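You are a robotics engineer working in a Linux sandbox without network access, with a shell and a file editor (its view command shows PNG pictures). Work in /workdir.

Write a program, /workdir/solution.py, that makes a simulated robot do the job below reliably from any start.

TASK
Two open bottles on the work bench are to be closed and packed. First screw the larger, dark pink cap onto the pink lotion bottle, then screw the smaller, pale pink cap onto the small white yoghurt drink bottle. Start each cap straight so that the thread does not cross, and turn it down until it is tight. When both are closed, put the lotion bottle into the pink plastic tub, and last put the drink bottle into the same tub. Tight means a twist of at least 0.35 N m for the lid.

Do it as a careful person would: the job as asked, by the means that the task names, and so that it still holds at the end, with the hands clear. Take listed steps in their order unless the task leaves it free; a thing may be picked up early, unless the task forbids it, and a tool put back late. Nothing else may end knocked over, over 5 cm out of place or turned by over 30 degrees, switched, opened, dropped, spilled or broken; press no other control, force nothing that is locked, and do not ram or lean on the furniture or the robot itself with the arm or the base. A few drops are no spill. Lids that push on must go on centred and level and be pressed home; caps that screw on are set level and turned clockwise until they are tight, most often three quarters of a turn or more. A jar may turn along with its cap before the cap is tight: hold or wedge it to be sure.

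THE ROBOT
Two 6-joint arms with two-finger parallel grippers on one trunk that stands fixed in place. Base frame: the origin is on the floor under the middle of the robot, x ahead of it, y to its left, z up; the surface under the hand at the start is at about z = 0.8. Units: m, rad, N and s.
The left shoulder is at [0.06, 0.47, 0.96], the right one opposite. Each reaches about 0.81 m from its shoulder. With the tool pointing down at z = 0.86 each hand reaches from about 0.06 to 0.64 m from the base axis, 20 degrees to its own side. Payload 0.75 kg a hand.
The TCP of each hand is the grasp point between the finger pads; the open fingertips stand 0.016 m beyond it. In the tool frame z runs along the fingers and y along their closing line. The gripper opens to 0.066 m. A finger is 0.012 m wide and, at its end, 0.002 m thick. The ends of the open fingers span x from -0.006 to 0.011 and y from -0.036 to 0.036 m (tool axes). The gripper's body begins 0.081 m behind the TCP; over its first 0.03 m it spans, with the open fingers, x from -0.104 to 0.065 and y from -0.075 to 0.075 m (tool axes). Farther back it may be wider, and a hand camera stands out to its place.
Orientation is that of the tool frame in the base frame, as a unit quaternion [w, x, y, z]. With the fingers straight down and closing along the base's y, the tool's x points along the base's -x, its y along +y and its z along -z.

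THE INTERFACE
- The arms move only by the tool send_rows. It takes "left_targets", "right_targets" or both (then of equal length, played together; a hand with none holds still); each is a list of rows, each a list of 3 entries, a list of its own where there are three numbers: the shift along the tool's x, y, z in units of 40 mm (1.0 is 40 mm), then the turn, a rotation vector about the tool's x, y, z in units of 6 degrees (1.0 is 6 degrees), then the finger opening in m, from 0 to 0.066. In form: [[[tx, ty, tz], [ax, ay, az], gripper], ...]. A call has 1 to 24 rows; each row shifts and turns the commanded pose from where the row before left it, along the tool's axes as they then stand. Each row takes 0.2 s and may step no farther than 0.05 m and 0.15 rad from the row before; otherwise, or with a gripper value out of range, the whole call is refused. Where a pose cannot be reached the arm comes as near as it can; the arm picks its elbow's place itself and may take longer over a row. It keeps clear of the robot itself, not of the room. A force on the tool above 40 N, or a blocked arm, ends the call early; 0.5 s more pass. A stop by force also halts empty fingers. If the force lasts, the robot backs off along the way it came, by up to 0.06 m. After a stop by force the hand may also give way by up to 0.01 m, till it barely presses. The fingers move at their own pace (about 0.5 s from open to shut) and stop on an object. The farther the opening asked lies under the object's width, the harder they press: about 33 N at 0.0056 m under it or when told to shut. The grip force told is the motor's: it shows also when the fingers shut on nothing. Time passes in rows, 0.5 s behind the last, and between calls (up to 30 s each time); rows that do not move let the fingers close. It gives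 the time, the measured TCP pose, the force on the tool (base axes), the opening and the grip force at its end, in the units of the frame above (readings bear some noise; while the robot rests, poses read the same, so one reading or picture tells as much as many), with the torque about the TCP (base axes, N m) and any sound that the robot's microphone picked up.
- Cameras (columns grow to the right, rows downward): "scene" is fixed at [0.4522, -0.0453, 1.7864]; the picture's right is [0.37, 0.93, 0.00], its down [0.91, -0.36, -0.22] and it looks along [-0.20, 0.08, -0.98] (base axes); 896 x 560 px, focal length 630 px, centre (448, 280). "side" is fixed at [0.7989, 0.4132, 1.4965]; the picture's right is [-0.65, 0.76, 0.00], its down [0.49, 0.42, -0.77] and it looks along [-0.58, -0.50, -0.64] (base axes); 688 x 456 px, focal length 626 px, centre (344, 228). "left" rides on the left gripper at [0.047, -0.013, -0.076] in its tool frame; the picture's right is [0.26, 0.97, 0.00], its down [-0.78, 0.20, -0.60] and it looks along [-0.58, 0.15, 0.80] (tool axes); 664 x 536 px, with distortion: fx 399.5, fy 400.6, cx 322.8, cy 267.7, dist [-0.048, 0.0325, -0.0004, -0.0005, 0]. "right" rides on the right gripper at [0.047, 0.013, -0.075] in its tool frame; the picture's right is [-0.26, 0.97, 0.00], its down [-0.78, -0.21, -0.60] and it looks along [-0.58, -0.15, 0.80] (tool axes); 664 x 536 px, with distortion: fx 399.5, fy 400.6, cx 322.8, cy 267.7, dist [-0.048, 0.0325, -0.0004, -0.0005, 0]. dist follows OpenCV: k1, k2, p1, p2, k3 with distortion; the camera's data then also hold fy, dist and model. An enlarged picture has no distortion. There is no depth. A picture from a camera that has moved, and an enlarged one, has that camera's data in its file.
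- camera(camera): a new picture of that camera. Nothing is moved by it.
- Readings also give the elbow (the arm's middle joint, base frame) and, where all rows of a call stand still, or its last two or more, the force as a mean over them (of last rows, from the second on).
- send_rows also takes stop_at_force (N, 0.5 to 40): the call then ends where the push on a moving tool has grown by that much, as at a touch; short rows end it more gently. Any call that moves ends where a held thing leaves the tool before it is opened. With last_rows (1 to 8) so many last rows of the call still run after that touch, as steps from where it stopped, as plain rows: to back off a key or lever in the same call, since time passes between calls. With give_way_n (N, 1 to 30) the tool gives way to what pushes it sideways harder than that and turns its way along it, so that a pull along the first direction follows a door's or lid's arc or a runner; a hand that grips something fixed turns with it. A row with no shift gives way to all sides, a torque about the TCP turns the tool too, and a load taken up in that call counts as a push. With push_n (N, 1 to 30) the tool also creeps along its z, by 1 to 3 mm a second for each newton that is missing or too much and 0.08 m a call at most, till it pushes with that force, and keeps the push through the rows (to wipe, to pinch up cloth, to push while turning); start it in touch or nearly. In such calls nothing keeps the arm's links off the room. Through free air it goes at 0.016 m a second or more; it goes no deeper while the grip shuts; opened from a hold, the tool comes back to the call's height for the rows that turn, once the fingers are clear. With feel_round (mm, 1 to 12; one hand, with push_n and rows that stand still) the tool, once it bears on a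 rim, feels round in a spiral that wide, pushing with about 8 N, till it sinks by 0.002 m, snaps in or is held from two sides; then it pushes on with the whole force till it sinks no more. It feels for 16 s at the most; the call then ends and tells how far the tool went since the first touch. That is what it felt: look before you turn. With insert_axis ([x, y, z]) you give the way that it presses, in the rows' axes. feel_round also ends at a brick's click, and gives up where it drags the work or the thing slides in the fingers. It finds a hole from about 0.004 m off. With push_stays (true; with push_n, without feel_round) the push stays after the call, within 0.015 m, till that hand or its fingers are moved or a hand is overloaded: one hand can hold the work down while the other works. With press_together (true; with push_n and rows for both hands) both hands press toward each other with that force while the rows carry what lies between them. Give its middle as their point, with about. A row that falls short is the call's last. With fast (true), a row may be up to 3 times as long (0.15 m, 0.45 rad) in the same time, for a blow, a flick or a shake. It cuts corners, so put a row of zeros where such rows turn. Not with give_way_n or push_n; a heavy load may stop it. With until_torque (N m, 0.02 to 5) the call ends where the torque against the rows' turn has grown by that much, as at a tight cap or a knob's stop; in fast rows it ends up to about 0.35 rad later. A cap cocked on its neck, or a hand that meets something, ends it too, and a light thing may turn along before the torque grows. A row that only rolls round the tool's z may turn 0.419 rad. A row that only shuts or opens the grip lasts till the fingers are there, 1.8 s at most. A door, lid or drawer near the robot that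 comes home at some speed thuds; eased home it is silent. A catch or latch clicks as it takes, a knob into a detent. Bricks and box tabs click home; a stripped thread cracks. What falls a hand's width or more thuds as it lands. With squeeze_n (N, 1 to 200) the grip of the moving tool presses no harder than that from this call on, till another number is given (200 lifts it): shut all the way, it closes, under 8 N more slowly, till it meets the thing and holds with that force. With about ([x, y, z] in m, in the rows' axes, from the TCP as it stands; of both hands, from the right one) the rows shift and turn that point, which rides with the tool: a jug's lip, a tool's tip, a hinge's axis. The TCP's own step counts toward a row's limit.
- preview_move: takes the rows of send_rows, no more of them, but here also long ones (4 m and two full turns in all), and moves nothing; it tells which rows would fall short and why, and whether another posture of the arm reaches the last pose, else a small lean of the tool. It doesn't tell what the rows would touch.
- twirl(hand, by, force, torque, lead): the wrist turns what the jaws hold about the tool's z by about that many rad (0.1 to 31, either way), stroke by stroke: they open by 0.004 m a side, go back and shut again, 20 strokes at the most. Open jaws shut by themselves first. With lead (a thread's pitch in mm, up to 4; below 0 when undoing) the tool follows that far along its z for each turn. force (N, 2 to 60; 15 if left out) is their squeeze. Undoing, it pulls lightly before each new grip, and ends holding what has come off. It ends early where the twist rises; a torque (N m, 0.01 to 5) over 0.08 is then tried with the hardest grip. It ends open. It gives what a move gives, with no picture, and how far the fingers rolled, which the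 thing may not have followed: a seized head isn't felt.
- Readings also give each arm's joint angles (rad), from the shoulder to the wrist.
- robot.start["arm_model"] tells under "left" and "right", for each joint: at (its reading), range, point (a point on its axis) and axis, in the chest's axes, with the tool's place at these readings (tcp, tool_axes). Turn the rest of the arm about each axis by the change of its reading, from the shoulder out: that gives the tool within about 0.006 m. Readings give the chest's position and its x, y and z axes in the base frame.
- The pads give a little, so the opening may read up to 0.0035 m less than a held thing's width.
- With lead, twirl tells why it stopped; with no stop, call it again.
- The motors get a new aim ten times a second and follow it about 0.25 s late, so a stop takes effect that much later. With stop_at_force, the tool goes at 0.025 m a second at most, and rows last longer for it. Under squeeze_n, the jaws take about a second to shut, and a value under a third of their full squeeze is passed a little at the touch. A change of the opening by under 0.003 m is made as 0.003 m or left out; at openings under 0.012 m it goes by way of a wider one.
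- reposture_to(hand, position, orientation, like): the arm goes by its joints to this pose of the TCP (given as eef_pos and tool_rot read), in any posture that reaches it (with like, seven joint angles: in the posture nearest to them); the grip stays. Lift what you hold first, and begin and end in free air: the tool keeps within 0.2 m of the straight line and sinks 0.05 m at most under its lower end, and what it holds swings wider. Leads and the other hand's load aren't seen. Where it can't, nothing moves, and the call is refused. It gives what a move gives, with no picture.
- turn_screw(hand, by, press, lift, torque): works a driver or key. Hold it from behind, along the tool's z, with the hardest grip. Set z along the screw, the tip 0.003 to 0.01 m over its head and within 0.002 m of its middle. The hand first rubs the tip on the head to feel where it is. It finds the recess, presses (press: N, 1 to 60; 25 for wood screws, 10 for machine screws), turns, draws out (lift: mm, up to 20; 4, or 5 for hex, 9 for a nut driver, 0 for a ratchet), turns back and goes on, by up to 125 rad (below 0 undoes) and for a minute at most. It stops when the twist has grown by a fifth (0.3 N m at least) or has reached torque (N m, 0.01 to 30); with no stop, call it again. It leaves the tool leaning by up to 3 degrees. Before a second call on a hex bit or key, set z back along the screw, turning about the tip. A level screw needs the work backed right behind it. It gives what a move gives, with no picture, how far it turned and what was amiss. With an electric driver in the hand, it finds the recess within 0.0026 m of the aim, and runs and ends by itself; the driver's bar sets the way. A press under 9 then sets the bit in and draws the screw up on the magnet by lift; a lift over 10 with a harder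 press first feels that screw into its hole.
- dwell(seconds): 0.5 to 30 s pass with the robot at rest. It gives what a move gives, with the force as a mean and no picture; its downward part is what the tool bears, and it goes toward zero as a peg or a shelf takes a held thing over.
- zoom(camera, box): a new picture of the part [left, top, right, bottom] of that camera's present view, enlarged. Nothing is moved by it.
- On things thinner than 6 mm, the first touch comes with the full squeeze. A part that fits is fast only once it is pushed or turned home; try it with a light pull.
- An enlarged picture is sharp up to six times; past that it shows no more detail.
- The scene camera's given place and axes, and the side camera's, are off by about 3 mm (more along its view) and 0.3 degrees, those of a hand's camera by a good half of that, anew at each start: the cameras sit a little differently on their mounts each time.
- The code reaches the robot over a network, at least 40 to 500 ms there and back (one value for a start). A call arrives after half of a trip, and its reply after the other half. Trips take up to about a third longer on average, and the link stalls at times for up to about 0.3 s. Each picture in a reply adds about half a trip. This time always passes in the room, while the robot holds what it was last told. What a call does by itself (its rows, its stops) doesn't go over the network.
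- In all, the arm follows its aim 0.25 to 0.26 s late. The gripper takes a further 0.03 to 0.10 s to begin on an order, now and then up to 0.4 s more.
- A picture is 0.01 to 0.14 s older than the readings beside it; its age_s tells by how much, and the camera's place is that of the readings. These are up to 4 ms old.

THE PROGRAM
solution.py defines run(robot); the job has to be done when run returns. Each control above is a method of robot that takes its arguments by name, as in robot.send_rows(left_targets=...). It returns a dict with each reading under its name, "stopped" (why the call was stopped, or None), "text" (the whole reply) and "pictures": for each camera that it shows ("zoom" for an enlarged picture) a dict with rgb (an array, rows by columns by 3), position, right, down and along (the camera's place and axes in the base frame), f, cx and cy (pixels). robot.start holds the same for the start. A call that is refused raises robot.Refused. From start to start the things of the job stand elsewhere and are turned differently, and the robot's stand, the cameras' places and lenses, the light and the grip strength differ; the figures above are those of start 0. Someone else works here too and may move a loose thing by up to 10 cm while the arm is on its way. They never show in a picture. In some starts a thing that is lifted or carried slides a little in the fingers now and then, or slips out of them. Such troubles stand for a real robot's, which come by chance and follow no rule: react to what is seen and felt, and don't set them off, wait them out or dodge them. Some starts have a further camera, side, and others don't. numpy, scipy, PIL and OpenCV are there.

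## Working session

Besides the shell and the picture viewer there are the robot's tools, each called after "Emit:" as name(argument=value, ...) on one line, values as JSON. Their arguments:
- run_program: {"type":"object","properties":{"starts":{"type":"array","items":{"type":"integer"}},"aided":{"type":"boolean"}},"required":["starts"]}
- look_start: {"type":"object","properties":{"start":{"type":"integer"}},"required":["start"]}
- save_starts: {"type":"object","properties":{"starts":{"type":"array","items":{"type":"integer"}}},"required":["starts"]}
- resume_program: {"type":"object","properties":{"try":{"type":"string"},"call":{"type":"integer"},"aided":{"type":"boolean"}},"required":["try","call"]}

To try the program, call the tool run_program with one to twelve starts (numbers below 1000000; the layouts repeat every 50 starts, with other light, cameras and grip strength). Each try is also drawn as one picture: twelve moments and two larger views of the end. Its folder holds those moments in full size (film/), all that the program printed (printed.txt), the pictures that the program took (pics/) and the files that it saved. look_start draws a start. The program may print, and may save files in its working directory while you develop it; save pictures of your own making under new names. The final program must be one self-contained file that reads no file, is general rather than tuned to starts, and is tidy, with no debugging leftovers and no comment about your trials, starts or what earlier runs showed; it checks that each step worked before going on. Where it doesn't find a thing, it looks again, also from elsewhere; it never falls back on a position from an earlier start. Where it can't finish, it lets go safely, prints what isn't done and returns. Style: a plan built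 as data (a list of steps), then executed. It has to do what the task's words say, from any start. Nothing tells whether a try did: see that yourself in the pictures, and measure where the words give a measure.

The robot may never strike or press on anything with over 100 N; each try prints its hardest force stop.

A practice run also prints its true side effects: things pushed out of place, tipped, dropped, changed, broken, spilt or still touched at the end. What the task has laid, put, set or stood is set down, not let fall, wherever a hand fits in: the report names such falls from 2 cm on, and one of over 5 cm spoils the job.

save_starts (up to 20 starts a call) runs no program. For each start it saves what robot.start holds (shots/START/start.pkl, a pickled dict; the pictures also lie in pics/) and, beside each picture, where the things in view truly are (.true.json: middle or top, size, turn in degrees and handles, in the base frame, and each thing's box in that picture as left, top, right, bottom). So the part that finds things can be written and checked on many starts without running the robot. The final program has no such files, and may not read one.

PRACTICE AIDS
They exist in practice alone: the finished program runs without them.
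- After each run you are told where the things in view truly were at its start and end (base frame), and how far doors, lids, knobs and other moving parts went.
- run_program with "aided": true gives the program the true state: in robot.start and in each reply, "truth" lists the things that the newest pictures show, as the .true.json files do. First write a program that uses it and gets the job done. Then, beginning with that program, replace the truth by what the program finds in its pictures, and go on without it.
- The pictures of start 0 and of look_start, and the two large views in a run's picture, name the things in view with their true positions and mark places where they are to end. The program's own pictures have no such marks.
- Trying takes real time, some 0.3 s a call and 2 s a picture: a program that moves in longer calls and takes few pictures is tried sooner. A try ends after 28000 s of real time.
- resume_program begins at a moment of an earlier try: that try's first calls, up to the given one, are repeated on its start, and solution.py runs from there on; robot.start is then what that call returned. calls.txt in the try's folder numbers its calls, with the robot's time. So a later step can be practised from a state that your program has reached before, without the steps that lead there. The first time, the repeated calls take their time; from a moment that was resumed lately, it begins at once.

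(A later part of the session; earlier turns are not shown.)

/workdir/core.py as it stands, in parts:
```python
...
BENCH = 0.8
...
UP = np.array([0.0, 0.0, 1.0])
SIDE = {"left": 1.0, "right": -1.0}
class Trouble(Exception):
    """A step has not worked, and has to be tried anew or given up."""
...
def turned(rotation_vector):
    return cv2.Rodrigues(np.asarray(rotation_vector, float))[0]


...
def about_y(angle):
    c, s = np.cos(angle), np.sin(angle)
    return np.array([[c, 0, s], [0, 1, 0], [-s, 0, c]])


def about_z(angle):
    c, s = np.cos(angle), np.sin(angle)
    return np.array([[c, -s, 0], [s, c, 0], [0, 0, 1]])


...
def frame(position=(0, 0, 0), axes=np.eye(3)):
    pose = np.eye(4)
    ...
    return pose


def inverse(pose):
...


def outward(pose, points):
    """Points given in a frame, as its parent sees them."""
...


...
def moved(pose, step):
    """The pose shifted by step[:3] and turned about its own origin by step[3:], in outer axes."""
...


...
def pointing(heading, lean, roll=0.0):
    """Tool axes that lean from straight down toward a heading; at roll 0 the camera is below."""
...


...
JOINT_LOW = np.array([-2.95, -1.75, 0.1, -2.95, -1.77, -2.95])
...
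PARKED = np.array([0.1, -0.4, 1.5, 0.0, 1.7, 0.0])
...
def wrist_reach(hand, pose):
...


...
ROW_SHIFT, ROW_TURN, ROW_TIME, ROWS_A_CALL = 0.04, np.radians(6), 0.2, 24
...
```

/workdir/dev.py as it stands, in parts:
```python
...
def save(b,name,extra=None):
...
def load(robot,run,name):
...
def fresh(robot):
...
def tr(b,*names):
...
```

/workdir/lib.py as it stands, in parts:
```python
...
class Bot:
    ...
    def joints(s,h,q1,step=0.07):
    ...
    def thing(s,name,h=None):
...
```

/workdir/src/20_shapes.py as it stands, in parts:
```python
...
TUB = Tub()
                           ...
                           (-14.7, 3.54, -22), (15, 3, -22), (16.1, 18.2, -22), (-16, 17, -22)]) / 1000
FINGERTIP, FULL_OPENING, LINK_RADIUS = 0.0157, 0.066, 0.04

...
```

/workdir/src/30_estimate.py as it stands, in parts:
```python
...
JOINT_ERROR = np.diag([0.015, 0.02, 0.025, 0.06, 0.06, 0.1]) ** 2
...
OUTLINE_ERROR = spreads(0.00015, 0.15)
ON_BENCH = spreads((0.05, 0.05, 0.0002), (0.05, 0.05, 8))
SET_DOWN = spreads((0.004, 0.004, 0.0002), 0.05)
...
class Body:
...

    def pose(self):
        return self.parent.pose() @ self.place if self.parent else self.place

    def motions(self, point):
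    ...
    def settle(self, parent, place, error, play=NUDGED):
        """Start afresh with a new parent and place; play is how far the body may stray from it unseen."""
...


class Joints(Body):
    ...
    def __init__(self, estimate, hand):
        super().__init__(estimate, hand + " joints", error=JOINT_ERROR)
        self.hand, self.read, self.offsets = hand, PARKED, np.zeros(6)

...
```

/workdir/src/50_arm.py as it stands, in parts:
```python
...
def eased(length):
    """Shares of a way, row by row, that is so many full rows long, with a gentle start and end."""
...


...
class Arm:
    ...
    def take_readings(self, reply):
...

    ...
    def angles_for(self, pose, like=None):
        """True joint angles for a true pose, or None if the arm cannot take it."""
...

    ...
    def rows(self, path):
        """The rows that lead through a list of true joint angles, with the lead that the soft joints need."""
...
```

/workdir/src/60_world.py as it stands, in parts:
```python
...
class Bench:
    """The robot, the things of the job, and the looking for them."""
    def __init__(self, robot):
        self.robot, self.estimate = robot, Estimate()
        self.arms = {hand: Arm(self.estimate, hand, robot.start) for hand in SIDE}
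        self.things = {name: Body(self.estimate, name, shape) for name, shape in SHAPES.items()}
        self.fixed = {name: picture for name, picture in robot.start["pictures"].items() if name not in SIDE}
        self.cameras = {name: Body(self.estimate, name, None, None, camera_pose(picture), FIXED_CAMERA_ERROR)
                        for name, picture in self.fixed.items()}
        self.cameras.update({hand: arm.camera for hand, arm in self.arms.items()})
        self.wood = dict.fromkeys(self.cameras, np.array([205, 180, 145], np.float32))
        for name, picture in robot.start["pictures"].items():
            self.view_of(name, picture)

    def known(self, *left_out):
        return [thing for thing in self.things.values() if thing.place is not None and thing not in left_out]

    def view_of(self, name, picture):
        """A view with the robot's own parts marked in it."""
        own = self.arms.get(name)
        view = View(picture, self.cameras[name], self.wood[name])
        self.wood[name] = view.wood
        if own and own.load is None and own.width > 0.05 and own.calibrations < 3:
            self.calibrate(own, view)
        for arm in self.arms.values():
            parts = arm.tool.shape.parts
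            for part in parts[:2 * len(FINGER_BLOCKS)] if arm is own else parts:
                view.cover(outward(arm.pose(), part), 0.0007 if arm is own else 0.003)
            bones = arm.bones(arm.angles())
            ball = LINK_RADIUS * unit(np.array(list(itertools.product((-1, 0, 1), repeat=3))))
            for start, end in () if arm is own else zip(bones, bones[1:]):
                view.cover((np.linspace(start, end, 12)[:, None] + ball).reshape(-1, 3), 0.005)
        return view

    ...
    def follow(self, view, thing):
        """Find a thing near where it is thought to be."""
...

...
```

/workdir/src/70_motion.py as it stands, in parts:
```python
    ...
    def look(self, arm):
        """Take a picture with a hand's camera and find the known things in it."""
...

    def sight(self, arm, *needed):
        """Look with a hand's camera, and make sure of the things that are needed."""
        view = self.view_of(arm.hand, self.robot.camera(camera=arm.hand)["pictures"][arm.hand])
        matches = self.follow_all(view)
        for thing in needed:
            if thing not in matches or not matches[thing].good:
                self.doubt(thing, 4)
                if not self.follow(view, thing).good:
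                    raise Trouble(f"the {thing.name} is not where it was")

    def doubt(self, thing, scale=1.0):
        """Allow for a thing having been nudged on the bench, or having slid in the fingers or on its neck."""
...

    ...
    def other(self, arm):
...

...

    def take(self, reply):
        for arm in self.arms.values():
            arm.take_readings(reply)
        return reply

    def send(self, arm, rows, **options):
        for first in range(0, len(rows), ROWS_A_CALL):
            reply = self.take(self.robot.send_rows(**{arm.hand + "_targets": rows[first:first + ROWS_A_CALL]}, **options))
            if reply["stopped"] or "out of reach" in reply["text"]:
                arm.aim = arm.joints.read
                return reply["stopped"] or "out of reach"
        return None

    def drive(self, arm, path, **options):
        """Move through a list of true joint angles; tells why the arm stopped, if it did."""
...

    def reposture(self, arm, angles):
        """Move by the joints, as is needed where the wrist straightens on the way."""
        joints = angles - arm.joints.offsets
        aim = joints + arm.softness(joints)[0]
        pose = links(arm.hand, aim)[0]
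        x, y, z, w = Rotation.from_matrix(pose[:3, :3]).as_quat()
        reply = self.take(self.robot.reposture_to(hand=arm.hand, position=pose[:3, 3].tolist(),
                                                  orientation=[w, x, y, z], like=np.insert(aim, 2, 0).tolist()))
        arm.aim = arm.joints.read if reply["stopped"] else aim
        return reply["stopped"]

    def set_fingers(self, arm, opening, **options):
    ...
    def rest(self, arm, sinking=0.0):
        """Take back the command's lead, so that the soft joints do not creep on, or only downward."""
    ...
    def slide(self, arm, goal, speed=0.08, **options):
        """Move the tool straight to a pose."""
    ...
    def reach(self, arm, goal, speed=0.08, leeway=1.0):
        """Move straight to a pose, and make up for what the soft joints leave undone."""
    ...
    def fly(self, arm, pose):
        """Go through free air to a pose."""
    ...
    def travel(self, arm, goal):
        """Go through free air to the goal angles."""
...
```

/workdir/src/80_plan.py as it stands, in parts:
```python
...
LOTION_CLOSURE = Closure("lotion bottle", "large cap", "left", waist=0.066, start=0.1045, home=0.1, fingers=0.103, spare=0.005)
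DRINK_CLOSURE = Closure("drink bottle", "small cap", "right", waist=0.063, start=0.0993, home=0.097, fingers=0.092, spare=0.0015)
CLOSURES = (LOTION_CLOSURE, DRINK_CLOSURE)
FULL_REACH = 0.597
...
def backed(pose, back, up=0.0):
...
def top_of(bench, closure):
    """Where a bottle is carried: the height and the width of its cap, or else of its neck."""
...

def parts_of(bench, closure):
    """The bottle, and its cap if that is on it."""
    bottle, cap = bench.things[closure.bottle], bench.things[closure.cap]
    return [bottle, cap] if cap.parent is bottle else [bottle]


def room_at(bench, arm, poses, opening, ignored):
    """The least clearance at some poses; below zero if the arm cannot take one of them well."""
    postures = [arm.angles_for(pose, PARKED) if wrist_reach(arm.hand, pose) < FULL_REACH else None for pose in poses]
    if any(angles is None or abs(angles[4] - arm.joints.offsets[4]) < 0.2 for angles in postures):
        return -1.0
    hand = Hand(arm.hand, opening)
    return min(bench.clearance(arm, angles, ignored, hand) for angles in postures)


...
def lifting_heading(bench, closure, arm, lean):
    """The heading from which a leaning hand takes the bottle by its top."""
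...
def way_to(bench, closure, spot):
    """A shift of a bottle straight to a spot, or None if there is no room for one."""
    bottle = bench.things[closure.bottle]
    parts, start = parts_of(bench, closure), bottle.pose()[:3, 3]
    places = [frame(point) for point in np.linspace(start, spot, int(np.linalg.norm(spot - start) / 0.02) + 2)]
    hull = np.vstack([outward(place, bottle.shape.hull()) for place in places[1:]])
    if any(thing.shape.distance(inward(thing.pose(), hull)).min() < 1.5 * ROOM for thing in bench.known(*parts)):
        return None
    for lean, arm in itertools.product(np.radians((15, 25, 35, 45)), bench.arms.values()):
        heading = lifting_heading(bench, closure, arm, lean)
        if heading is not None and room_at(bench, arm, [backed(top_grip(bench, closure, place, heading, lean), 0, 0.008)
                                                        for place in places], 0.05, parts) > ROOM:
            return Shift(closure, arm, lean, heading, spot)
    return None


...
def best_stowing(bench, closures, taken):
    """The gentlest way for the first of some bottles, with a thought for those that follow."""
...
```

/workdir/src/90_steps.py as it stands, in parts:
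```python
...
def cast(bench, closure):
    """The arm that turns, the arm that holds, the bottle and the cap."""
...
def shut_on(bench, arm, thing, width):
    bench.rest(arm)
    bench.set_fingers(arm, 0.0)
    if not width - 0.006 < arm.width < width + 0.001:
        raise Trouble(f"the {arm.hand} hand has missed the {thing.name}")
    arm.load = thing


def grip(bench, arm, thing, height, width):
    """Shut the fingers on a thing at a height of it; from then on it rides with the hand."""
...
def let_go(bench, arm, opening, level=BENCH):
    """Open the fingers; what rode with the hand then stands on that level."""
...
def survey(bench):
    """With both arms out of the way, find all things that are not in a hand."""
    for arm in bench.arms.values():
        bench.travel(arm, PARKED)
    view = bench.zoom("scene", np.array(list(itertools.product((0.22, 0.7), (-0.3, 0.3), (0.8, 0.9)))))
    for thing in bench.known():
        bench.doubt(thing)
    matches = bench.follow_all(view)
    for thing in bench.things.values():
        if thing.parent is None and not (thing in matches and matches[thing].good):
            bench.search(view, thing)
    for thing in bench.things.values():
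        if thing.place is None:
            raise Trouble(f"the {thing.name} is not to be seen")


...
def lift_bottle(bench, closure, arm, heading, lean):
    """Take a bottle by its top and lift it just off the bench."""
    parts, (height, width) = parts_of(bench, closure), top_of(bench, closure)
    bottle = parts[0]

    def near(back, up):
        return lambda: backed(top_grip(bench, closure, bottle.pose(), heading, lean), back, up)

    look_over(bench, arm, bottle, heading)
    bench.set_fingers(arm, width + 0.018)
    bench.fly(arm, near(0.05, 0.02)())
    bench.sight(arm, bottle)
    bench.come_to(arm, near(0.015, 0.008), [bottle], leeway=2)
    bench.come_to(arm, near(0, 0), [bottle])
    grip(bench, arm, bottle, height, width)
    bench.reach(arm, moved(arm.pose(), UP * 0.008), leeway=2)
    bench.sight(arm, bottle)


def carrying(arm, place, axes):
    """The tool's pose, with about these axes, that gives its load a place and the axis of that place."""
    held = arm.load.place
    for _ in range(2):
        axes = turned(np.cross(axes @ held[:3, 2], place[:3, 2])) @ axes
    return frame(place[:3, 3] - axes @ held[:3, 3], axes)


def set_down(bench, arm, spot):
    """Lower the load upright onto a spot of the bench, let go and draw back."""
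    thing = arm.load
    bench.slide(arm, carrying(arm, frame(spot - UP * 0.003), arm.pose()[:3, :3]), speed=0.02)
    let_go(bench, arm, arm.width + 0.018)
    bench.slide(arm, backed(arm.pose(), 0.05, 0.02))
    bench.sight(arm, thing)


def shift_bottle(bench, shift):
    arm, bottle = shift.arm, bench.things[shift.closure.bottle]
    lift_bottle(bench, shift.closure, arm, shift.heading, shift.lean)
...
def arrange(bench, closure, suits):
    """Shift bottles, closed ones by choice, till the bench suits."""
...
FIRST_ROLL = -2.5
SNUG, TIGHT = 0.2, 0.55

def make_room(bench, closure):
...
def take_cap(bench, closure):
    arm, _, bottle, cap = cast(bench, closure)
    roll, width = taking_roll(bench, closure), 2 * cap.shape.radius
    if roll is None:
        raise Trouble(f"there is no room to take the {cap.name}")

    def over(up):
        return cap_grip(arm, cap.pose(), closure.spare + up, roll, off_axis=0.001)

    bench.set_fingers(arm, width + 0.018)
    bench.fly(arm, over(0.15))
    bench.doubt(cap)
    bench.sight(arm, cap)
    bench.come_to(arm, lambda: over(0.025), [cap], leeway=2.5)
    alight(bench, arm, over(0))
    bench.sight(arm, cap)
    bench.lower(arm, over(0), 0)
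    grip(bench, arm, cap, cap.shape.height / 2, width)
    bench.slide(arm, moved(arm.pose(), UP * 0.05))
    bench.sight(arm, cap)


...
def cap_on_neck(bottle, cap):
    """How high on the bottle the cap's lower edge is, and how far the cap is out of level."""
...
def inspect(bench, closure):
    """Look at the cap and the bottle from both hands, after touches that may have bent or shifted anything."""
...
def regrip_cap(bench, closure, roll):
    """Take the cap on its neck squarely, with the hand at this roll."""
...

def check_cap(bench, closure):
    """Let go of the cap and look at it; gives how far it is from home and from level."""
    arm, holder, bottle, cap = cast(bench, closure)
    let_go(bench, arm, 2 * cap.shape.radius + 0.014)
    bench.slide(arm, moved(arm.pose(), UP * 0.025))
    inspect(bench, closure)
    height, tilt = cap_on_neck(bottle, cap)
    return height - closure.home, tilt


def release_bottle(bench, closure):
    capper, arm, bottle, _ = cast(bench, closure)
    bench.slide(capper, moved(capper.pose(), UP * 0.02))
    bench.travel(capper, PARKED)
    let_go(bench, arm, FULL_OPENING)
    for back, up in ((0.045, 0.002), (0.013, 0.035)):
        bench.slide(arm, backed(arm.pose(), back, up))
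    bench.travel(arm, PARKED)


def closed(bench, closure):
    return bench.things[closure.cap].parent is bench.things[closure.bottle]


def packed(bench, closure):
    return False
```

```bash
cd /workdir && cat runs/030*/log.txt | cut -c1-250 | sed 's/  */ /g'
```

```text
 106_right sma:0.91/1.00/1.00 dri:0.82/0.99/0.27 est [-0. -0.1 -6.1] t0.4 bt1.0 true [-1. 0. -6.] ct1 bt1 bz800
0 M -0.23 0.14 Fz 4.2 2.6 z 906.9 yog 374,-58,800 y63 t1 | lid 373,-58,897 y141 t1 
1 M -0.48 0.29 Fz 3.0 1.8 z 906.4 yog 374,-58,800 y63 t1 | lid 373,-58,897 y141 t1 
2 M -0.54 0.36 Fz -0.2 1.9 z 906.6 yog 374,-58,800 y64 t1 | lid 373,-58,897 y142 t1 
3 M -0.53 0.36 Fz -1.4 2.0 z 906.6 yog 374,-58,800 y64 t1 | lid 373,-58,897 y142 t1 
4 M -0.59 0.45 Fz -0.4 1.6 z 906.5 yog 374,-58,800 y65 t1 | lid 373,-58,897 y143 t1 
5 M -0.59 0.38 Fz -1.1 2.3 z 906.5 yog 374,-58,800 y65 t1 | lid 373,-58,897 y144 t1 
6 M -0.51 0.42 Fz 1.0 1.4 z 906.5 yog 374,-58,800 y65 t1 | lid 373,-58,897 y145 t1 
7 M -0.36 0.23 Fz 0.8 1.2 z 906.5 yog 374,-58,800 y65 t1 | lid 373,-58,897 y152 t1 
8 M -0.13 0.17 Fz 3.5 1.2 z 906.6 yog 374,-58,800 y65 t1 | lid 373,-58,897 y158 t1 
9 M -0.07 0.12 Fz 2.2 1.1 z 906.7 yog 374,-58,800 y65 t1 | lid 373,-58,897 y164 t1 
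undone M -0.05 0.12 Fz 7.4 1.9 z 908.8 yog 374,-58,800 y65 t0 | lid 374,-57,899 y62 t1 
TILT 5
tilted M -0.01 -0.07 Fz 7.0 1.1 z 909.3 yog 374,-57,800 y65 t0 | lid 374,-57,899 y66 t4 
0 M 0.13 -0.02 Fz 7.3 1.9 z 909.1 yog 374,-57,800 y65 t2 | lid 375,-58,899 y45 t2 
1 M 0.06 0.06 Fz 0.6 1.2 z 909.0 yog 374,-57,800 y65 t2 | lid 375,-58,899 y22 t2 
2 M 0.04 0.03 Fz -3.0 1.7 z 908.8 yog 374,-57,800 y65 t2 | lid 375,-58,899 y-1 t2 
3 M 0.06 0.05 Fz -0.4 0.7 z 908.6 yog 374,-57,799 y65 t3 | lid 376,-59,898 y-24 t3 
4 M 0.07 0.07 Fz 1.1 1.1 z 908.7 yog 373,-57,799 y65 t4 | lid 376,-60,898 y-47 t4 
undone M -0.12 -0.04 Fz -2.2 2.1 z 909.8 yog 373,-57,799 y65 t3 | lid 376,-59,900 y78 t2 
TILT 9
tilted M 0.12 -0.04 Fz 3.6 2.0 z 909.8 yog 373,-57,799 y65 t3 | lid 377,-59,899 y67 t6 
0 M 0.13 0.08 Fz 2.4 1.2 z 909.3 yog 374,-57,799 y64 t5 | lid 377,-60,899 y44 t5 
1 M 0.2 0.04 Fz 3.4 1.6 z 909.2 yog 374,-57,799 y64 t6 | lid 377,-60,898 y22 t6 
2 M 0.23 -0.03 Fz 4.9 2.0 z 909.0 yog 373,-57,799 y64 t6 | lid 377,-60,898 y-1 t6 
3 M -0.04 -0.07 Fz -1.3 1.3 z 909.0 yog 373,-57,799 y64 t6 | lid 377,-61,897 y-25 t6 
4 M 0.13 -0.05 Fz 1.8 1.2 z 908.7 yog 373,-57,799 y64 t7 | lid 378,-61,897 y-48 t7 
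undone M 0.03 -0.03 Fz 3.0 2.7 z 909.2 yog 374,-56,799 y64 t3 | lid 376,-59,899 y77 t4 
TILT 14
tilted M 0.24 0.0 Fz 9.1 1.1 z 909.8 yog 375,-56,799 y64 t6 | lid 378,-60,899 y64 t6 
0 M 0.41 -0.09 Fz 6.1 1.0 z 909.6 yog 373,-56,798 y64 t7 | lid 377,-62,900 y23 t7 
1 M 0.05 -0.22 Fz 4.6 3.0 z 908.9 yog 373,-56,798 y63 t8 | lid 378,-62,899 y-2 t9 
2 M 0.13 -0.19 Fz 5.2 2.1 z 908.6 yog 374,-54,798 y62 t8 | lid 379,-60,899 y-27 t9 
3 M 0.18 0.03 Fz 7.6 0.1 z 908.2 yog 375,-54,799 y62 t6 | lid 380,-57,899 y-50 t12 
4 M 0.08 -0.06 Fz 7.4 1.8 z 908.4 yog 376,-53,799 y62 t6 | lid 381,-56,897 y-73 t14 
undone M -0.25 0.1 Fz -0.2 0.3 z 907.9 yog 377,-51,797 y63 t10 | lid 379,-61,899 y88 t12 
```

```bash
cd /workdir && cat p3.py; ls
```

```text
from dbg import *
import time,sys
L=pickle.load(open('layouts.pkl','rb'))
L[6]['small cap']=frame((0.35,-0.15,0.8)); L[19]['large cap']=frame((0.3,0.13,0.8))
st,tr=start(0); b=Bench(Fake(st))
for a in b.arms.values(): a.joints.offsets*=0; a.tool.place=frame(); a.joints.read=PARKED
def setup(s,rng=None):
    for n,t in b.things.items(): t.parent=None; t.place=L[s][n].copy()
    if rng is not None:
        while True:
            t=list(b.things.values())[1+rng.integers(4)]; a=rng.uniform(0,6.28); p=moved(t.place,[0.1*np.cos(a),0.1*np.sin(a),0])
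            if p[0,3]>0.25 and all(o.shape.distance(inward(o.pose(),outward(p,t.shape.hull()))).min()>0.02 and (o.shape is not TUB or TUB.beside(inward(o.pose(),p[:3,3]))>0) for o in b.known(t)): t.place=p; return t.name
def sim(s,rng=None):
    txt=f'{s} {setup(s,rng) or ""}: '; t0=time.time()
    for c in CLOSURES:
        bot,cap=b.things[c.bottle],b.things[c.cap]
        if not workable(b,c):
            sh=helpful_shift(b,[c]+[o for o in CLOSURES if o is not c],lambda:workable(b,c))
            if sh is None: txt+=f'{c.bottle[:3]} FAIL '; 
            else:
                m=b.things[sh.closure.bottle]; txt+=f'[{c.bottle[:3]}: move {m.name[:3]} {np.linalg.norm(m.place[:3,3]-sh.spot)*1e3:.0f} {sh.arm.hand[0]}{np.degrees(sh.lean):.0f}] '; m.place=frame(sh.spot)
        cap.parent,cap.place=bot,frame(UP*c.home)
    txt+=f' {time.time()-t0:.1f}s'
    if rng is None and len(sys.argv)>2:
      t0=time.time()
      taken=[]
      for i,c in enumerate(CLOSURES):
        w=best_stowing(b,CLOSURES[i:],taken)
        if not w: txt+=' nostow'; break
        taken.append(w.spot); txt+=f' | {w.arm.hand[0]} {w.spot[:2]*1e3} l{np.degrees(w.lean):.0f} gap {w.gap*1e3:.0f} pick {lifting_heading(b,c,w.arm,w.lean) is not None} room {room_at(b,w.arm,[top_grip(b,c,frame(outward(b.things["tub"].pose(),w.spot+UP*w.gap)),w.heading,w.lean)],top_of(b,c)[1]+0.007,parts_of(b,c))*1e3:.0f}'
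        b.things[c.bottle].place=frame(outward(b.things['tub'].pose(),w.spot))
      txt+=f' {time.time()-t0:.1f}s'
    return txt
if __name__=='__main__':
  for s in eval(sys.argv[1]): print(sim(s),flush=True)
__pycache__
a.txt
b.txt
build.sh
core.py
dbg.py
dev.py
h1.py
kin.py
lay.py
layouts.pkl
lib.py
mont.py
o1.py
o2.py
o3.py
o4.py
old
ov.py
p1.py
p2.py
p3.py
pics
runs
shots
show.py
solution.py
src
start0
truthlib.py
v
vis.py
```

```bash
cd /workdir && python - <<'EOF'
def sub(p,a,b,n=1):
    s=open(p).read(); assert s.count(a)>=1,(p,a); open(p,'w').write(s.replace(a,b))
sub('src/70_motion.py','''        for thing in needed:
            if thing not in matches or not matches[thing].good:
                self.doubt(thing, 4)
                if not self.follow(view, thing).good:
                    raise Trouble(f"the {thing.name} is not where it was")
''','''        for thing in needed:
            if not any(matches[part].good for part in self.parts(thing) if part in matches):
                self.doubt(thing, 4)
                if not [part for part in self.parts(thing) if self.follow(view, part).good]:
                    raise Trouble(f"the {thing.name} is not where it was")
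''')
sub('src/60_world.py','''    def view_of(self''','''    def parts(self, thing):
        """A thing and what is on it."""
        return [thing] + [other for other in self.known() if other.parent is thing]

    def view_of(self''')
sub('src/60_world.py','''        self.wood = dict''','''        self.surveyed, self.tight = False, set()
        self.wood = dict''')
sub('src/70_motion.py','''    def take(self, reply):
        for arm in self.arms.values():
            arm.take_readings(reply)
        return reply
''','''    def take(self, reply, moving):
        """Take in the readings after a move, and see to it that nothing has left the fingers."""
        for arm in self.arms.values():
            arm.take_readings(reply)
        stopped = reply["stopped"] or ("out of reach" if "out of reach" in reply["text"] else None)
        if stopped:
            moving.aim = moving.joints.read
        for arm in self.arms.values():
            if arm.load and arm.width < EMPTY:
                lost, arm.load = arm.load, None
                if lost.parent is arm.tool:
                    lost.settle(None, None, ON_BENCH)
                raise Trouble(f"the {lost.name} has slipped out of the {arm.hand} hand")
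        return stopped
''')
sub('src/70_motion.py','''            reply = self.take(self.robot.send_rows(**{arm.hand + "_targets": rows[first:first + ROWS_A_CALL]}, **options))
            if reply["stopped"] or "out of reach" in reply["text"]:
                arm.aim = arm.joints.read
                return reply["stopped"] or "out of reach"
''','''            targets = {arm.hand + "_targets": rows[first:first + ROWS_A_CALL]}
            if stopped := self.take(self.robot.send_rows(**targets, **options), arm):
                return stopped
''')
sub('src/70_motion.py','''        reply = self.take(self.robot.reposture_to(hand=arm.hand, position=pose[:3, 3].tolist(),
                                                  orientation=[w, x, y, z], like=np.insert(aim, 2, 0).tolist()))
        arm.aim = arm.joints.read if reply["stopped"] else aim
        return reply["stopped"]
''','''        reply = self.robot.reposture_to(hand=arm.hand, position=pose[:3, 3].tolist(), orientation=[w, x, y, z],
                                        like=np.insert(aim, 2, 0).tolist())
        arm.aim = aim
        return self.take(reply, arm)
''')
sub('src/60_world.py','''        return [thing for thing in self.things.values() if thing.place is not None and thing not in left_out]
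''','''        return [thing for thing in self.things.values() if thing.placed() and thing not in left_out]
''')
sub('src/30_estimate.py','''    def pose(self):
        return self.parent.pose() @ self.place if self.parent else self.place
''','''    def placed(self):
        return self.place is not None and (self.parent is None or self.parent.placed())

    def pose(self):
        return self.parent.pose() @ self.place if self.parent else self.place
''')
sub('src/30_estimate.py','''error=JOINT_ERROR)''','''place=frame(), error=JOINT_ERROR)''')
sub('src/20_shapes.py','FINGERTIP, FULL_OPENING, LINK_RADIUS = 0.0157, 0.066, 0.04','FINGERTIP, EMPTY, FULL_OPENING, LINK_RADIUS = 0.0157, 0.02, 0.066, 0.04')
s=open('src/80_plan.py').read()
i=s.index('def parts_of'); j=s.index('def room_at')
s=s[:i]+s[j:]
s=s.replace("parts_of(bench, closure), bottle.pose()","bench.parts(bottle), bottle.pose()").replace("parts_of(bench, closure)","bench.parts(bench.things[closure.bottle])")
s+='''

def carrying(arm, place, axes):
    """The tool's pose, with about these axes, that gives its load a place and the axis of that place."""
    held = arm.load.place
    axes = turned(np.cross(axes @ held[:3, 2], place[:3, 2])) @ axes
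    axes = turned(np.cross(axes @ held[:3, 2], place[:3, 2])) @ axes
    return frame(place[:3, 3] - axes @ held[:3, 3], axes)


def held_over(arm, foot, heading):
    """The tool's pose that holds a bottle by its top with the foot at a point, as upright as the reach allows."""
    lean = np.arccos(np.clip(-arm.load.place[2, 2], -1, 1))
    for tilt in np.arange(0, 0.8, 0.005):
        pose = carrying(arm, frame(foot, about_z(heading) @ about_y(-tilt)), pointing(heading, lean + tilt))
        if wrist_reach(arm.hand, pose) < FULL_REACH:
            return pose
    raise Trouble(f"the {arm.hand} arm does not reach that far")
'''
open('src/80_plan.py','w').write(s)

s=open('src/90_steps.py').read()
i=s.index('def carrying'); j=s.index('def set_down'); s=s[:i]+s[j:]
s=s.replace('''    parts, (height, width) = parts_of(bench, closure), top_of(bench, closure)
    bottle = parts[0]
''','''    bottle, (height, width) = bench.things[closure.bottle], top_of(bench, closure)
''')
s=s.replace('''    bench.rest(arm)
    bench.set_fingers(arm, opening)
    thing, arm.load = arm.load, None
''','''    bench.rest(arm)
    thing, arm.load = arm.load, None
    bench.set_fingers(arm, opening)
''')
s=s.replace('''        if thing.place is None:
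            raise Trouble(f"the {thing.name} is not to be seen")
''','''        if not thing.placed():
            raise Trouble(f"the {thing.name} is not to be seen")
    bench.surveyed = True
''')
s=s.replace("SNUG, TIGHT = 0.2, 0.55","SNUG, ENOUGH, TIGHT = 0.2, 0.46, 0.56\nPITCH, LEVEL = 0.004, np.radians(4)")
i=s.index('def check_cap')
s=s[:i]+'''def check_cap(bench, closure):
    """Let go of the cap and look at it; gives its height on the bottle and how far it is out of level."""
    arm, _, bottle, cap = cast(bench, closure)
    let_go(bench, arm, 2 * cap.shape.radius + 0.014)
    bench.slide(arm, moved(arm.pose(), UP * 0.025))
    inspect(bench, closure)
    return cap_on_neck(bottle, cap)


def wind(bench, arm):
    """Turn the cap clockwise till it is tight, the fingers slip or the wrist's stroke is spent; gives the twist."""
    twists = [0.0]
    while SIDE[arm.hand] * arm.joints.read[5] > JOINT_LOW[5] + 0.3 and twists[-1] < TIGHT:
        if len(twists) > 12 and min(twists[-12:]) > SNUG:
            break
        angle = 0.05 if twists[-1] > SNUG else 0.24
        if bench.roll(arm, angle, 0.125, sink=PITCH * angle / (2 * np.pi)):
            raise Trouble(f"the {arm.hand} hand was stopped while turning")
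        twists.append(arm.moment[2])
    return max(twists[-3:])


def take_off(bench, closure):
    """Undo a cap that sits crooked, and lift it off."""
    arm, _, bottle, cap = cast(bench, closure)
    regrip_cap(bench, closure, -FIRST_ROLL)
    bench.roll(arm, 2 * FIRST_ROLL, 0.125, sink=-PITCH)
    grip(bench, arm, cap, cap.shape.height / 2, 2 * cap.shape.radius)
    bench.slide(arm, moved(arm.pose(), UP * 0.03), speed=0.03)


def screw_down(bench, closure):
    arm, _, _, cap = cast(bench, closure)
    twist = 0.0
    for _ in range(6):
        height, tilt = check_cap(bench, closure)
        down = height < closure.home + 0.0016
        if tilt > LEVEL or (twist > ENOUGH and not down):
            take_off(bench, closure)
            raise Trouble(f"the {cap.name} sat crooked")
        if twist > ENOUGH:
            cap.settle(cap.parent, frame(UP * closure.home), OUTLINE_ERROR, 0 * OUTLINE_ERROR)
            bench.tight.add(cap)
            return
        regrip_cap(bench, closure, FIRST_ROLL)
        bench.rest(arm, sinking=1.0)
        twist = wind(bench, arm)
    raise Trouble(f"the {cap.name} does not get tight")


def release_bottle(bench, closure):
    capper, arm, _, _ = cast(bench, closure)
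    bench.slide(capper, moved(capper.pose(), UP * 0.02))
    bench.travel(capper, PARKED)
    let_go(bench, arm, FULL_OPENING)
    for back, up in ((0.045, 0.002), (0.013, 0.035)):
        bench.slide(arm, backed(arm.pose(), back, up))
    bench.travel(arm, PARKED)


# ---------------------------------------------------------------- packing a bottle

def planned_stowing(bench, closure):
    taken = [thing.place[:3, 3] for thing in bench.parts(bench.things["tub"])[1:]]
    way = best_stowing(bench, [each for each in CLOSURES if not packed(bench, each)], taken)
    if way is None:
        raise Trouble(f"the {closure.bottle} cannot be brought into the tub")
    return way


def pack(bench, closure):
    bottle, tub = bench.things[closure.bottle], bench.things["tub"]
    way = planned_stowing(bench, closure)
    arm = way.arm
    arrange(bench, closure, lambda: lifting_heading(bench, closure, arm, way.lean) is not None)
    lift_bottle(bench, closure, arm, lifting_heading(bench, closure, arm, way.lean), way.lean)

    def at(height):
        return held_over(arm, outward(tub.pose(), way.spot + UP * height), way.heading)

    def sink(start, end):
        heights = start + (end - start) * eased((start - end) / 0.012)
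        if bench.drive(arm, [arm.angles_for(at(height)) for height in heights]):
            raise Trouble(f"the {arm.hand} arm was stopped in the tub")

    entry, halfway = TUB.height + 0.025, way.gap + 0.05
    bench.fly(arm, at(entry))
    bench.doubt(bottle)
    bench.sight(arm, bottle)
    bench.reach(arm, at(entry), leeway=4)
    sink(entry, halfway)
    bench.doubt(bottle)
    bench.sight(arm, bottle)
    sink(halfway, way.gap + 0.012)
    bench.sight(arm, bottle)
    sink(way.gap + 0.012, way.gap - 0.002)
    let_go(bench, arm, arm.width + 0.009, BENCH + TUB.floor)
    bottle.settle(tub, inverse(tub.pose()) @ bottle.pose(), SET_DOWN)
    bench.slide(arm, backed(arm.pose(), 0.05, 0.02), speed=0.05)
    bench.look(arm)
    bench.travel(arm, PARKED)


# ---------------------------------------------------------------- the job

def closed(bench, closure):
    return bench.things[closure.cap] in bench.tight


def packed(bench, closure):
    return bench.things[closure.bottle].parent is bench.things["tub"]


def cap_taken(bench, closure):
    return bench.things[closure.cap].parent is not None


def bottle_held(bench, closure):
    return closed(bench, closure) or bench.arms[closure.holder].load is bench.things[closure.bottle]


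def cap_set(bench, closure):
    return bench.things[closure.cap].parent is bench.things[closure.bottle]


def bottle_free(bench, closure):
    return closed(bench, closure) and bench.arms[closure.holder].load is not bench.things[closure.bottle]


@dataclass(frozen=True)
class Step:
    text: str
    action: object
    done: object
    closure: Closure = None


def closing(closure):
    bottle, cap = closure.bottle, closure.cap
    return [Step(f"take the {cap}", take_cap, cap_taken, closure),
            Step(f"hold the {bottle}", hold_bottle, bottle_held, closure),
            Step(f"set the {cap} level on the {bottle}", set_cap, cap_set, closure),
            Step(f"screw the {cap} tight", screw_down, closed, closure),
            Step(f"let go of the {bottle}", release_bottle, bottle_free, closure)]


PLAN = [Step("find the things", lambda bench, _: survey(bench), lambda bench, _: bench.surveyed),
        *closing(LOTION_CLOSURE),
        *closing(DRINK_CLOSURE),
        Step("put the lotion bottle into the tub", pack, packed, LOTION_CLOSURE),
        Step("put the drink bottle into the tub", pack, packed, DRINK_CLOSURE)]
'''
s=s.replace('''    arm, _, bottle, cap = cast(bench, closure)
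    roll, width = taking_roll''','''    arm, _, _, cap = cast(bench, closure)
    make_room(bench, closure)
    roll, width = taking_roll''')
open('src/90_steps.py','w').write(s)
EOF
./build.sh
cat >> dev.py <<'EOF'

def play(b,stop_at=None):
    "run the plan without recovery"
    try:
        while True:
            step=next((s for s in core.PLAN if not s.done(b,s.closure)),None)
            if step is None or step.text==stop_at: break
            print('=== STEP',step.text,'t',b.robot.last['time_s']); save(b,step.text.replace(' ','_'))
            step.action(b,step.closure)
        print('END',tr(b,'lid','yog','lot','tub'))
    except Exception: traceback.print_exc(file=sys.stdout)
_wind=core.wind
def wind(b,arm):
    ro=core.Bench.roll; T=[]
    def roll(b,*a,**k): r=ro(b,*a,**k); T.append(f'{arm.moment[2]*100:.0f}/{b.other(arm).moment[2]*100:.0f}'); return r
    core.Bench.roll=roll
    try: return _wind(b,arm)
    finally: core.Bench.roll=ro; print('  WIND',' '.join(T))
core.wind=wind
EOF
cat > solution.py <<'EOF'
import sys; sys.path.insert(0,'/workdir')
from dev import *
def run(robot):
    sys.stdout=open('log.txt','w',buffering=1); play(fresh(robot))
EOF
```

```text
(no output)
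```

Emit:
run_program(starts=[0], aided=true)

```text
start 0: the program crashed; ended at 289 s after 230 calls; force stops 1, the hardest at 40 N; side effects: none; picture: runs/031_start0/film.png
truly, at the start (base frame, m): lotion bottle middle [0.367, 0.138, 0.858], turned 14.0 degrees; yoghurt drink middle [0.375, -0.056, 0.851], turned 66.0 degrees; pink strainer tub top [0.534, -0.083, 0.804], turned 171.0 degrees; lid middle [0.3, 0.18, 0.81], turned -90.0 degrees; lid middle [0.3, -0.2, 0.805], turned -90.0 degrees; pink strainer tub middle [0.534, -0.083, 0.876], turned 171.0 degrees; stiff noodle dough bar middle [0.5, 0.31, 0.821], turned -86.0 degrees
truly, at the end (base frame, m): lotion bottle middle [0.366, 0.139, 0.858], turned 13.0 degrees; yoghurt drink middle [0.376, -0.058, 0.851], turned 63.0 degrees; pink strainer tub top [0.534, -0.083, 0.804], turned 171.0 degrees; lid middle [0.366, 0.139, 0.91], turned -87.0 degrees; lid middle [0.376, -0.058, 0.902], turned 162.0 degrees; stiff noodle dough bar middle [0.5, 0.31, 0.821], turned -86.0 degrees; pink strainer tub middle [0.534, -0.083, 0.876], turned 171.0 degrees; stiff noodle dough bar middle [0.555, 0.31, 0.821], turned -91.0 degrees; pastry board middle [0.57, 0.305, 0.806], turned -90.0 degrees; chilled bean paste portion middle [0.63, 0.28, 0.828], turned -90.0 degrees; chilled bean paste portion middle [0.63, 0.33, 0.828], turned -90.0 degrees; cake press lever middle [0.726, 0.12, 0.977], turned to -0.0 degrees (shut 0.0, open 44.0); mung bean cake press middle [0.755, 0.12, 0.85], turned -90.0 degrees; cup sealer power switch middle [0.627, -0.205, 0.817], turned to -10.0 degrees (shut -10.0, open 10.0)
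truly, parts that move: noodle press crank turns from 0 (shut) to 360 (open) degrees: 0 at the start, 0 to 0 on the way, 0 at the end; cake press lever turns from 0 (shut) to 44 (open) degrees: -0 at the start, -0 to -0 on the way, -0 at the end; pastry tool drawer slides from 0 (shut) to 328 (open) mm: 0 at the start, 0 to 0 on the way, 0 at the end; noodle press roller turns from 0 (shut) to 360 (open) degrees: -0 at the start, -0 to -0 on the way, -0 at the end; cup sealer power switch turns from -10 (shut) to 10 (open) degrees: -10 at the start, -10 to -10 on the way, -10 at the end; cup sealer lever turns from 0 (shut) to 44 (open) degrees: -0 at the start, -0 to -0 on the way, -0 at the end; sesame mill drawer slides from 0 (shut) to 74 (open) mm: 0 at the start, 0 to 0 on the way, 0 at the end; sesame mill crank turns from 0 (shut) to 360 (open) degrees: -0 at the start, -0 to -0 on the way, -0 at the end
Traceback (most recent call last):
  File "/workdir/dev.py", line 70, in play
    step.action(b,step.closure)
    ~~~~~~~~~~~^^^^^^^^^^^^^^^^
  File "/workdir/core.py", line 1807, in pack
    lift_bottle(bench, closure, arm, lifting_heading(bench, closure, arm, way.lean), way.lean)
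    ~~~~~~~~~~~^^^^^^^^^^^^^^^^^^^^^^^^^^^^^^^^^^^^^^^^^^^^^^^^^^^^^^^^^^^^^^^^^^^^^^^^^^^^^^^
  File "/workdir/core.py", line 1561, in lift_bottle
    bench.come_to(arm, near(0.015, 0.008), [bottle], leeway=2)
    ~~~~~~~~~~~~~^^^^^^^^^^^^^^^^^^^^^^^^^^^^^^^^^^^^^^^^^^^^^
  File "/workdir/core.py", line 1198, in come_to
    self.reach(arm, goal(), leeway=leeway)
    ~~~~~~~~~~^^^^^^^^^^^^^^^^^^^^^^^^^^^^
  File "/workdir/core.py", line 1146, in reach
    raise Trouble(f"the {arm.hand} arm was stopped on its way")
core.Trouble: the right arm was stopped on its way

During handling of the above exception, another exception occurred:

Traceback (most recent call last):
  File "solution.py", line 4, in run
    sys.stdout=open('log.txt','w',buffering=1); play(fresh(robot))
                                                ~~~~^^^^^^^^^^^^^^
  File "/workdir/dev.py", line 72, in play
    except Exception: traceback.print_exc(file=sys.stdout)
                                               ^^^
NameError: name 'sys' is not defined. Did you forget to import 'sys'?
```

```bash
cd /workdir && cat runs/031*/log.txt | grep -v CHECKP | cut -c1-200 | sed 's/  */ /g'
```

```text
=== STEP find the things t 0.0
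 003_scene 
 003_scene search tub 1.00/0.99/0.79 [532.23 -82.69 800. ]
 003_scene search lotion bottle 0.79/0.97/1.00 [360.81 139.81 800. ]
 003_scene search drink bottle 0.98/0.97/1.00 [371.52 -54.93 799.99]
 003_scene search large cap 0.68/0.79/1.00 [294.87 182.14 799.99]
 003_scene search small cap 0.90/0.93/1.00 [ 294.12 -198.62 799.99]
=== STEP take the large cap t 8.3
 007_left lar:0.77/0.98/1.00 lot:0.99/0.96/0.29 
 009_left lar:0.93/0.92/1.00 
 014_left lar:0.87/0.91/1.00 
 019_left lar:0.89/0.96/0.71 lot:0.83/1.00/0.18 
=== STEP hold the lotion bottle t 38.2
 025_right lot:0.78/0.95/1.00 tub:0.78/1.00/0.19 dri:0.00/0.00/0.00 
 028_right lar:0.82/1.00/0.28 lot:0.81/1.00/0.45 
 030_right lot:0.77/0.97/0.63 lar:0.80/0.80/0.50 
 032_right lot:0.77/0.96/0.67 lar:0.73/0.72/0.34 
 036_right lot:0.75/0.97/0.58 lar:0.67/0.74/0.40 
=== STEP set the large cap level on the lotion bottle t 65.7
 040_left lar:0.93/0.94/0.70 lot:0.61/0.90/0.41 est [ 0.7 -3.5 38.7] t1.7 bt0.7 true [ 0. -3. 40.] ct1 bt0 bz800
 041_right lot:0.76/0.97/0.58 lar:0.96/0.83/0.44 est [ 0.9 -4. 40. ] t1.4 bt0.7 true [ 0. -3. 40.] ct1 bt0 bz800
 043_left lar:0.95/0.94/0.70 lot:0.72/0.89/0.41 est [-0.9 -0.3 19.4] t0.9 bt0.4 true [-1. 0. 20.] ct0 bt0 bz800
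 044_right lot:0.76/0.97/0.59 lar:0.80/0.86/0.49 est [-0.7 -0.4 19.9] t0.7 bt0.7 true [-1. 0. 20.] ct0 bt0 bz800
 054_left lar:0.92/0.94/0.70 lot:0.79/0.88/0.40 est [-0.1 0. 19.6] t0.2 bt0.2 true [ 0. 0. 20.] ct1 bt0 bz800
 055_right lot:0.75/0.95/0.59 lar:0.78/0.86/0.48 est [ 0.1 -0.2 20.5] t0.2 bt0.5 true [ 0. 0. 21.] ct1 bt0 bz800
 064_left lar:0.97/0.93/0.70 lot:0.78/0.78/0.31 est [ -0.3 -0. -14.1] t1.0 bt0.9 true [ 0. 0. -13.] ct1 bt1 bz800
 065_right lot:0.73/0.91/0.49 lar:0.72/1.00/0.39 est [ -0.1 -0.1 -14.1] t0.8 bt0.8 true [ 0. 0. -13.] ct1 bt1 bz800
=== STEP screw the large cap tight t 95.5
 069_left lar:0.97/0.90/1.00 lot:0.76/0.74/0.31 est [ -0.2 -0.1 -14.3] t1.0 bt0.8 true [ 0. 1. -13.] ct1 bt1 bz800
 070_right lar:0.64/0.75/0.69 lot:0.74/0.93/0.50 est [ -0.1 -0.1 -14.1] t0.8 bt0.8 true [ 0. 1. -13.] ct1 bt1 bz800
 073_left lar:0.98/0.91/1.00 lot:0.69/0.78/0.28 est [ -0.1 -0.1 -14.2] t0.8 bt0.9 true [ 0. 1. -13.] ct1 bt1 bz800
 WIND 6/1 2/-6 4/-5 3/0 4/1 10/-2 7/-7 10/-9 6/-2 9/-2 10/-5 8/-5 9/-3 14/-5 4/-3 10/-10 9/-11 22/-18 23/-18 31/-19 38/-23 43/-36 52/-31 53/-39 60/-41
 110_left lar:0.90/0.95/1.00 lot:0.78/0.97/0.53 dri:0.73/1.00/0.15 est [ -0.3 -0.3 -17.1] t0.3 bt0.8 true [ 0. 1. -16.] ct1 bt1 bz800
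 111_right lar:0.79/0.70/0.67 lot:0.76/0.97/0.49 est [ -0.2 -0.2 -16.9] t0.3 bt1.0 true [ 0. 1. -16.] ct1 bt1 bz800
=== STEP let go of the lotion bottle t 137.3
=== STEP take the small cap t 157.8
 123_right sma:0.99/0.97/1.00 dri:0.71/0.91/0.70 tub:0.63/1.00/0.54 
 125_right sma:0.95/1.00/1.00 dri:0.67/1.00/0.21 tub:0.65/1.00/0.22 
 130_right sma:0.93/1.00/1.00 tub:0.76/1.00/0.17 dri:0.63/1.00/0.16 
 135_right sma:0.80/1.00/0.75 dri:0.73/1.00/0.19 tub:0.68/1.00/0.19 
=== STEP hold the drink bottle t 176.5
 139_left dri:0.95/0.98/1.00 tub:0.74/1.00/0.94 lar:0.97/0.92/0.39 lot:0.94/0.98/0.24 
 142_left tub:0.80/0.97/0.42 dri:0.92/0.97/0.41 
 144_left dri:0.94/0.98/0.63 tub:0.71/0.95/0.48 
 147_left dri:0.93/0.95/0.64 tub:0.74/0.87/0.35 
 151_left dri:0.85/0.95/0.53 tub:0.89/0.83/0.30 
=== STEP set the small cap level on the drink bottle t 196.8
 155_right sma:0.87/0.97/0.75 dri:0.76/0.99/0.46 est [-0.8 3. 38.1] t3.0 bt0.7 true [-1. 3. 38.] ct2 bt1 bz800
 156_left sma:0.80/1.00/0.66 dri:0.85/0.94/0.53 tub:0.70/0.98/0.31 est [-1. 3.2 39.2] t1.4 bt1.0 true [-1. 4. 38.] ct2 bt1 bz800
 159_right sma:0.85/0.98/0.75 dri:0.86/0.99/0.40 est [-1.2 -0.2 18.1] t0.9 bt1.0 true [-1. 0. 18.] ct1 bt1 bz800
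 160_left sma:0.76/1.00/0.54 dri:0.88/0.94/0.53 tub:0.78/0.97/0.31 est [-0.8 -0.2 18.9] t0.7 bt1.1 true [-1. 0. 18.] ct1 bt1 bz800
 167_right sma:0.90/0.97/0.74 dri:0.79/0.97/0.33 est [-1.1 0. -4.9] t1.5 bt0.7 true [-1. 0. -4.] ct0 bt0 bz800
 168_left sma:0.65/1.00/0.50 tub:0.77/0.94/0.29 dri:0.83/0.96/0.40 est [-0.4 0. -4.1] t1.6 bt0.8 true [-1. 0. -4.] ct0 bt0 bz800
=== STEP screw the small cap tight t 217.7
 172_right sma:0.98/0.98/1.00 dri:0.85/0.95/0.34 est [-0. -0.1 -4.2] t1.0 bt1.0 true [ 0. 1. -4.] ct1 bt1 bz800
 173_left sma:0.67/0.94/0.73 dri:0.82/0.95/0.39 tub:0.72/0.93/0.29 est [-0. -0.1 -3.6] t0.7 bt1.1 true [ 0. 1. -4.] ct1 bt1 bz800
 178_right sma:0.90/0.97/1.00 dri:0.76/0.97/0.34 est [-0. -0.1 -3.7] t1.1 bt1.1 true [-1. 1. -4.] ct1 bt1 bz800
 WIND 15/-1 7/-9 10/-3 4/1 8/1 12/-1 9/-4 11/-10 7/-11 8/-7 9/-16 11/-11 8/-12 9/-11 3/-11 5/-11 8/-9 12/-13 51/-25 53/-28 59/-30
 211_right sma:0.91/1.00/1.00 dri:0.78/0.98/0.28 tub:0.73/0.98/0.15 est [-0.1 -0.2 -6.7] t0.2 bt1.2 true [-1. 1. -7.] ct2 bt2 bz800
 212_left sma:0.68/0.88/0.72 dri:0.85/0.82/0.39 tub:0.81/0.76/0.26 est [-0.1 -0.2 -6.3] t0.3 bt1.8 true [-1. 1. -7.] ct2 bt2 bz800
=== STEP let go of the drink bottle t 256.0
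=== STEP put the lotion bottle into the tub t 276.5
 224_right lar:0.90/0.86/1.00 lot:0.74/0.97/0.73 tub:0.77/1.00/0.15 sma:1.00/0.99/0.17 
 227_right lar:0.94/0.91/1.00 lot:0.97/0.96/0.12 
 [230] STOP stopped in row 1 (right hand): the force on the tool passed its limit at 40 N (the readings are from after the stop); the commanded pose is now the measured one
 [230] TEXT stops so far: 1, the hardest at 40 N | stopped in row 1 (right hand): the force on the tool passed its limit at 40 N (the readings are from after the stop); the commanded pose is now the 
```

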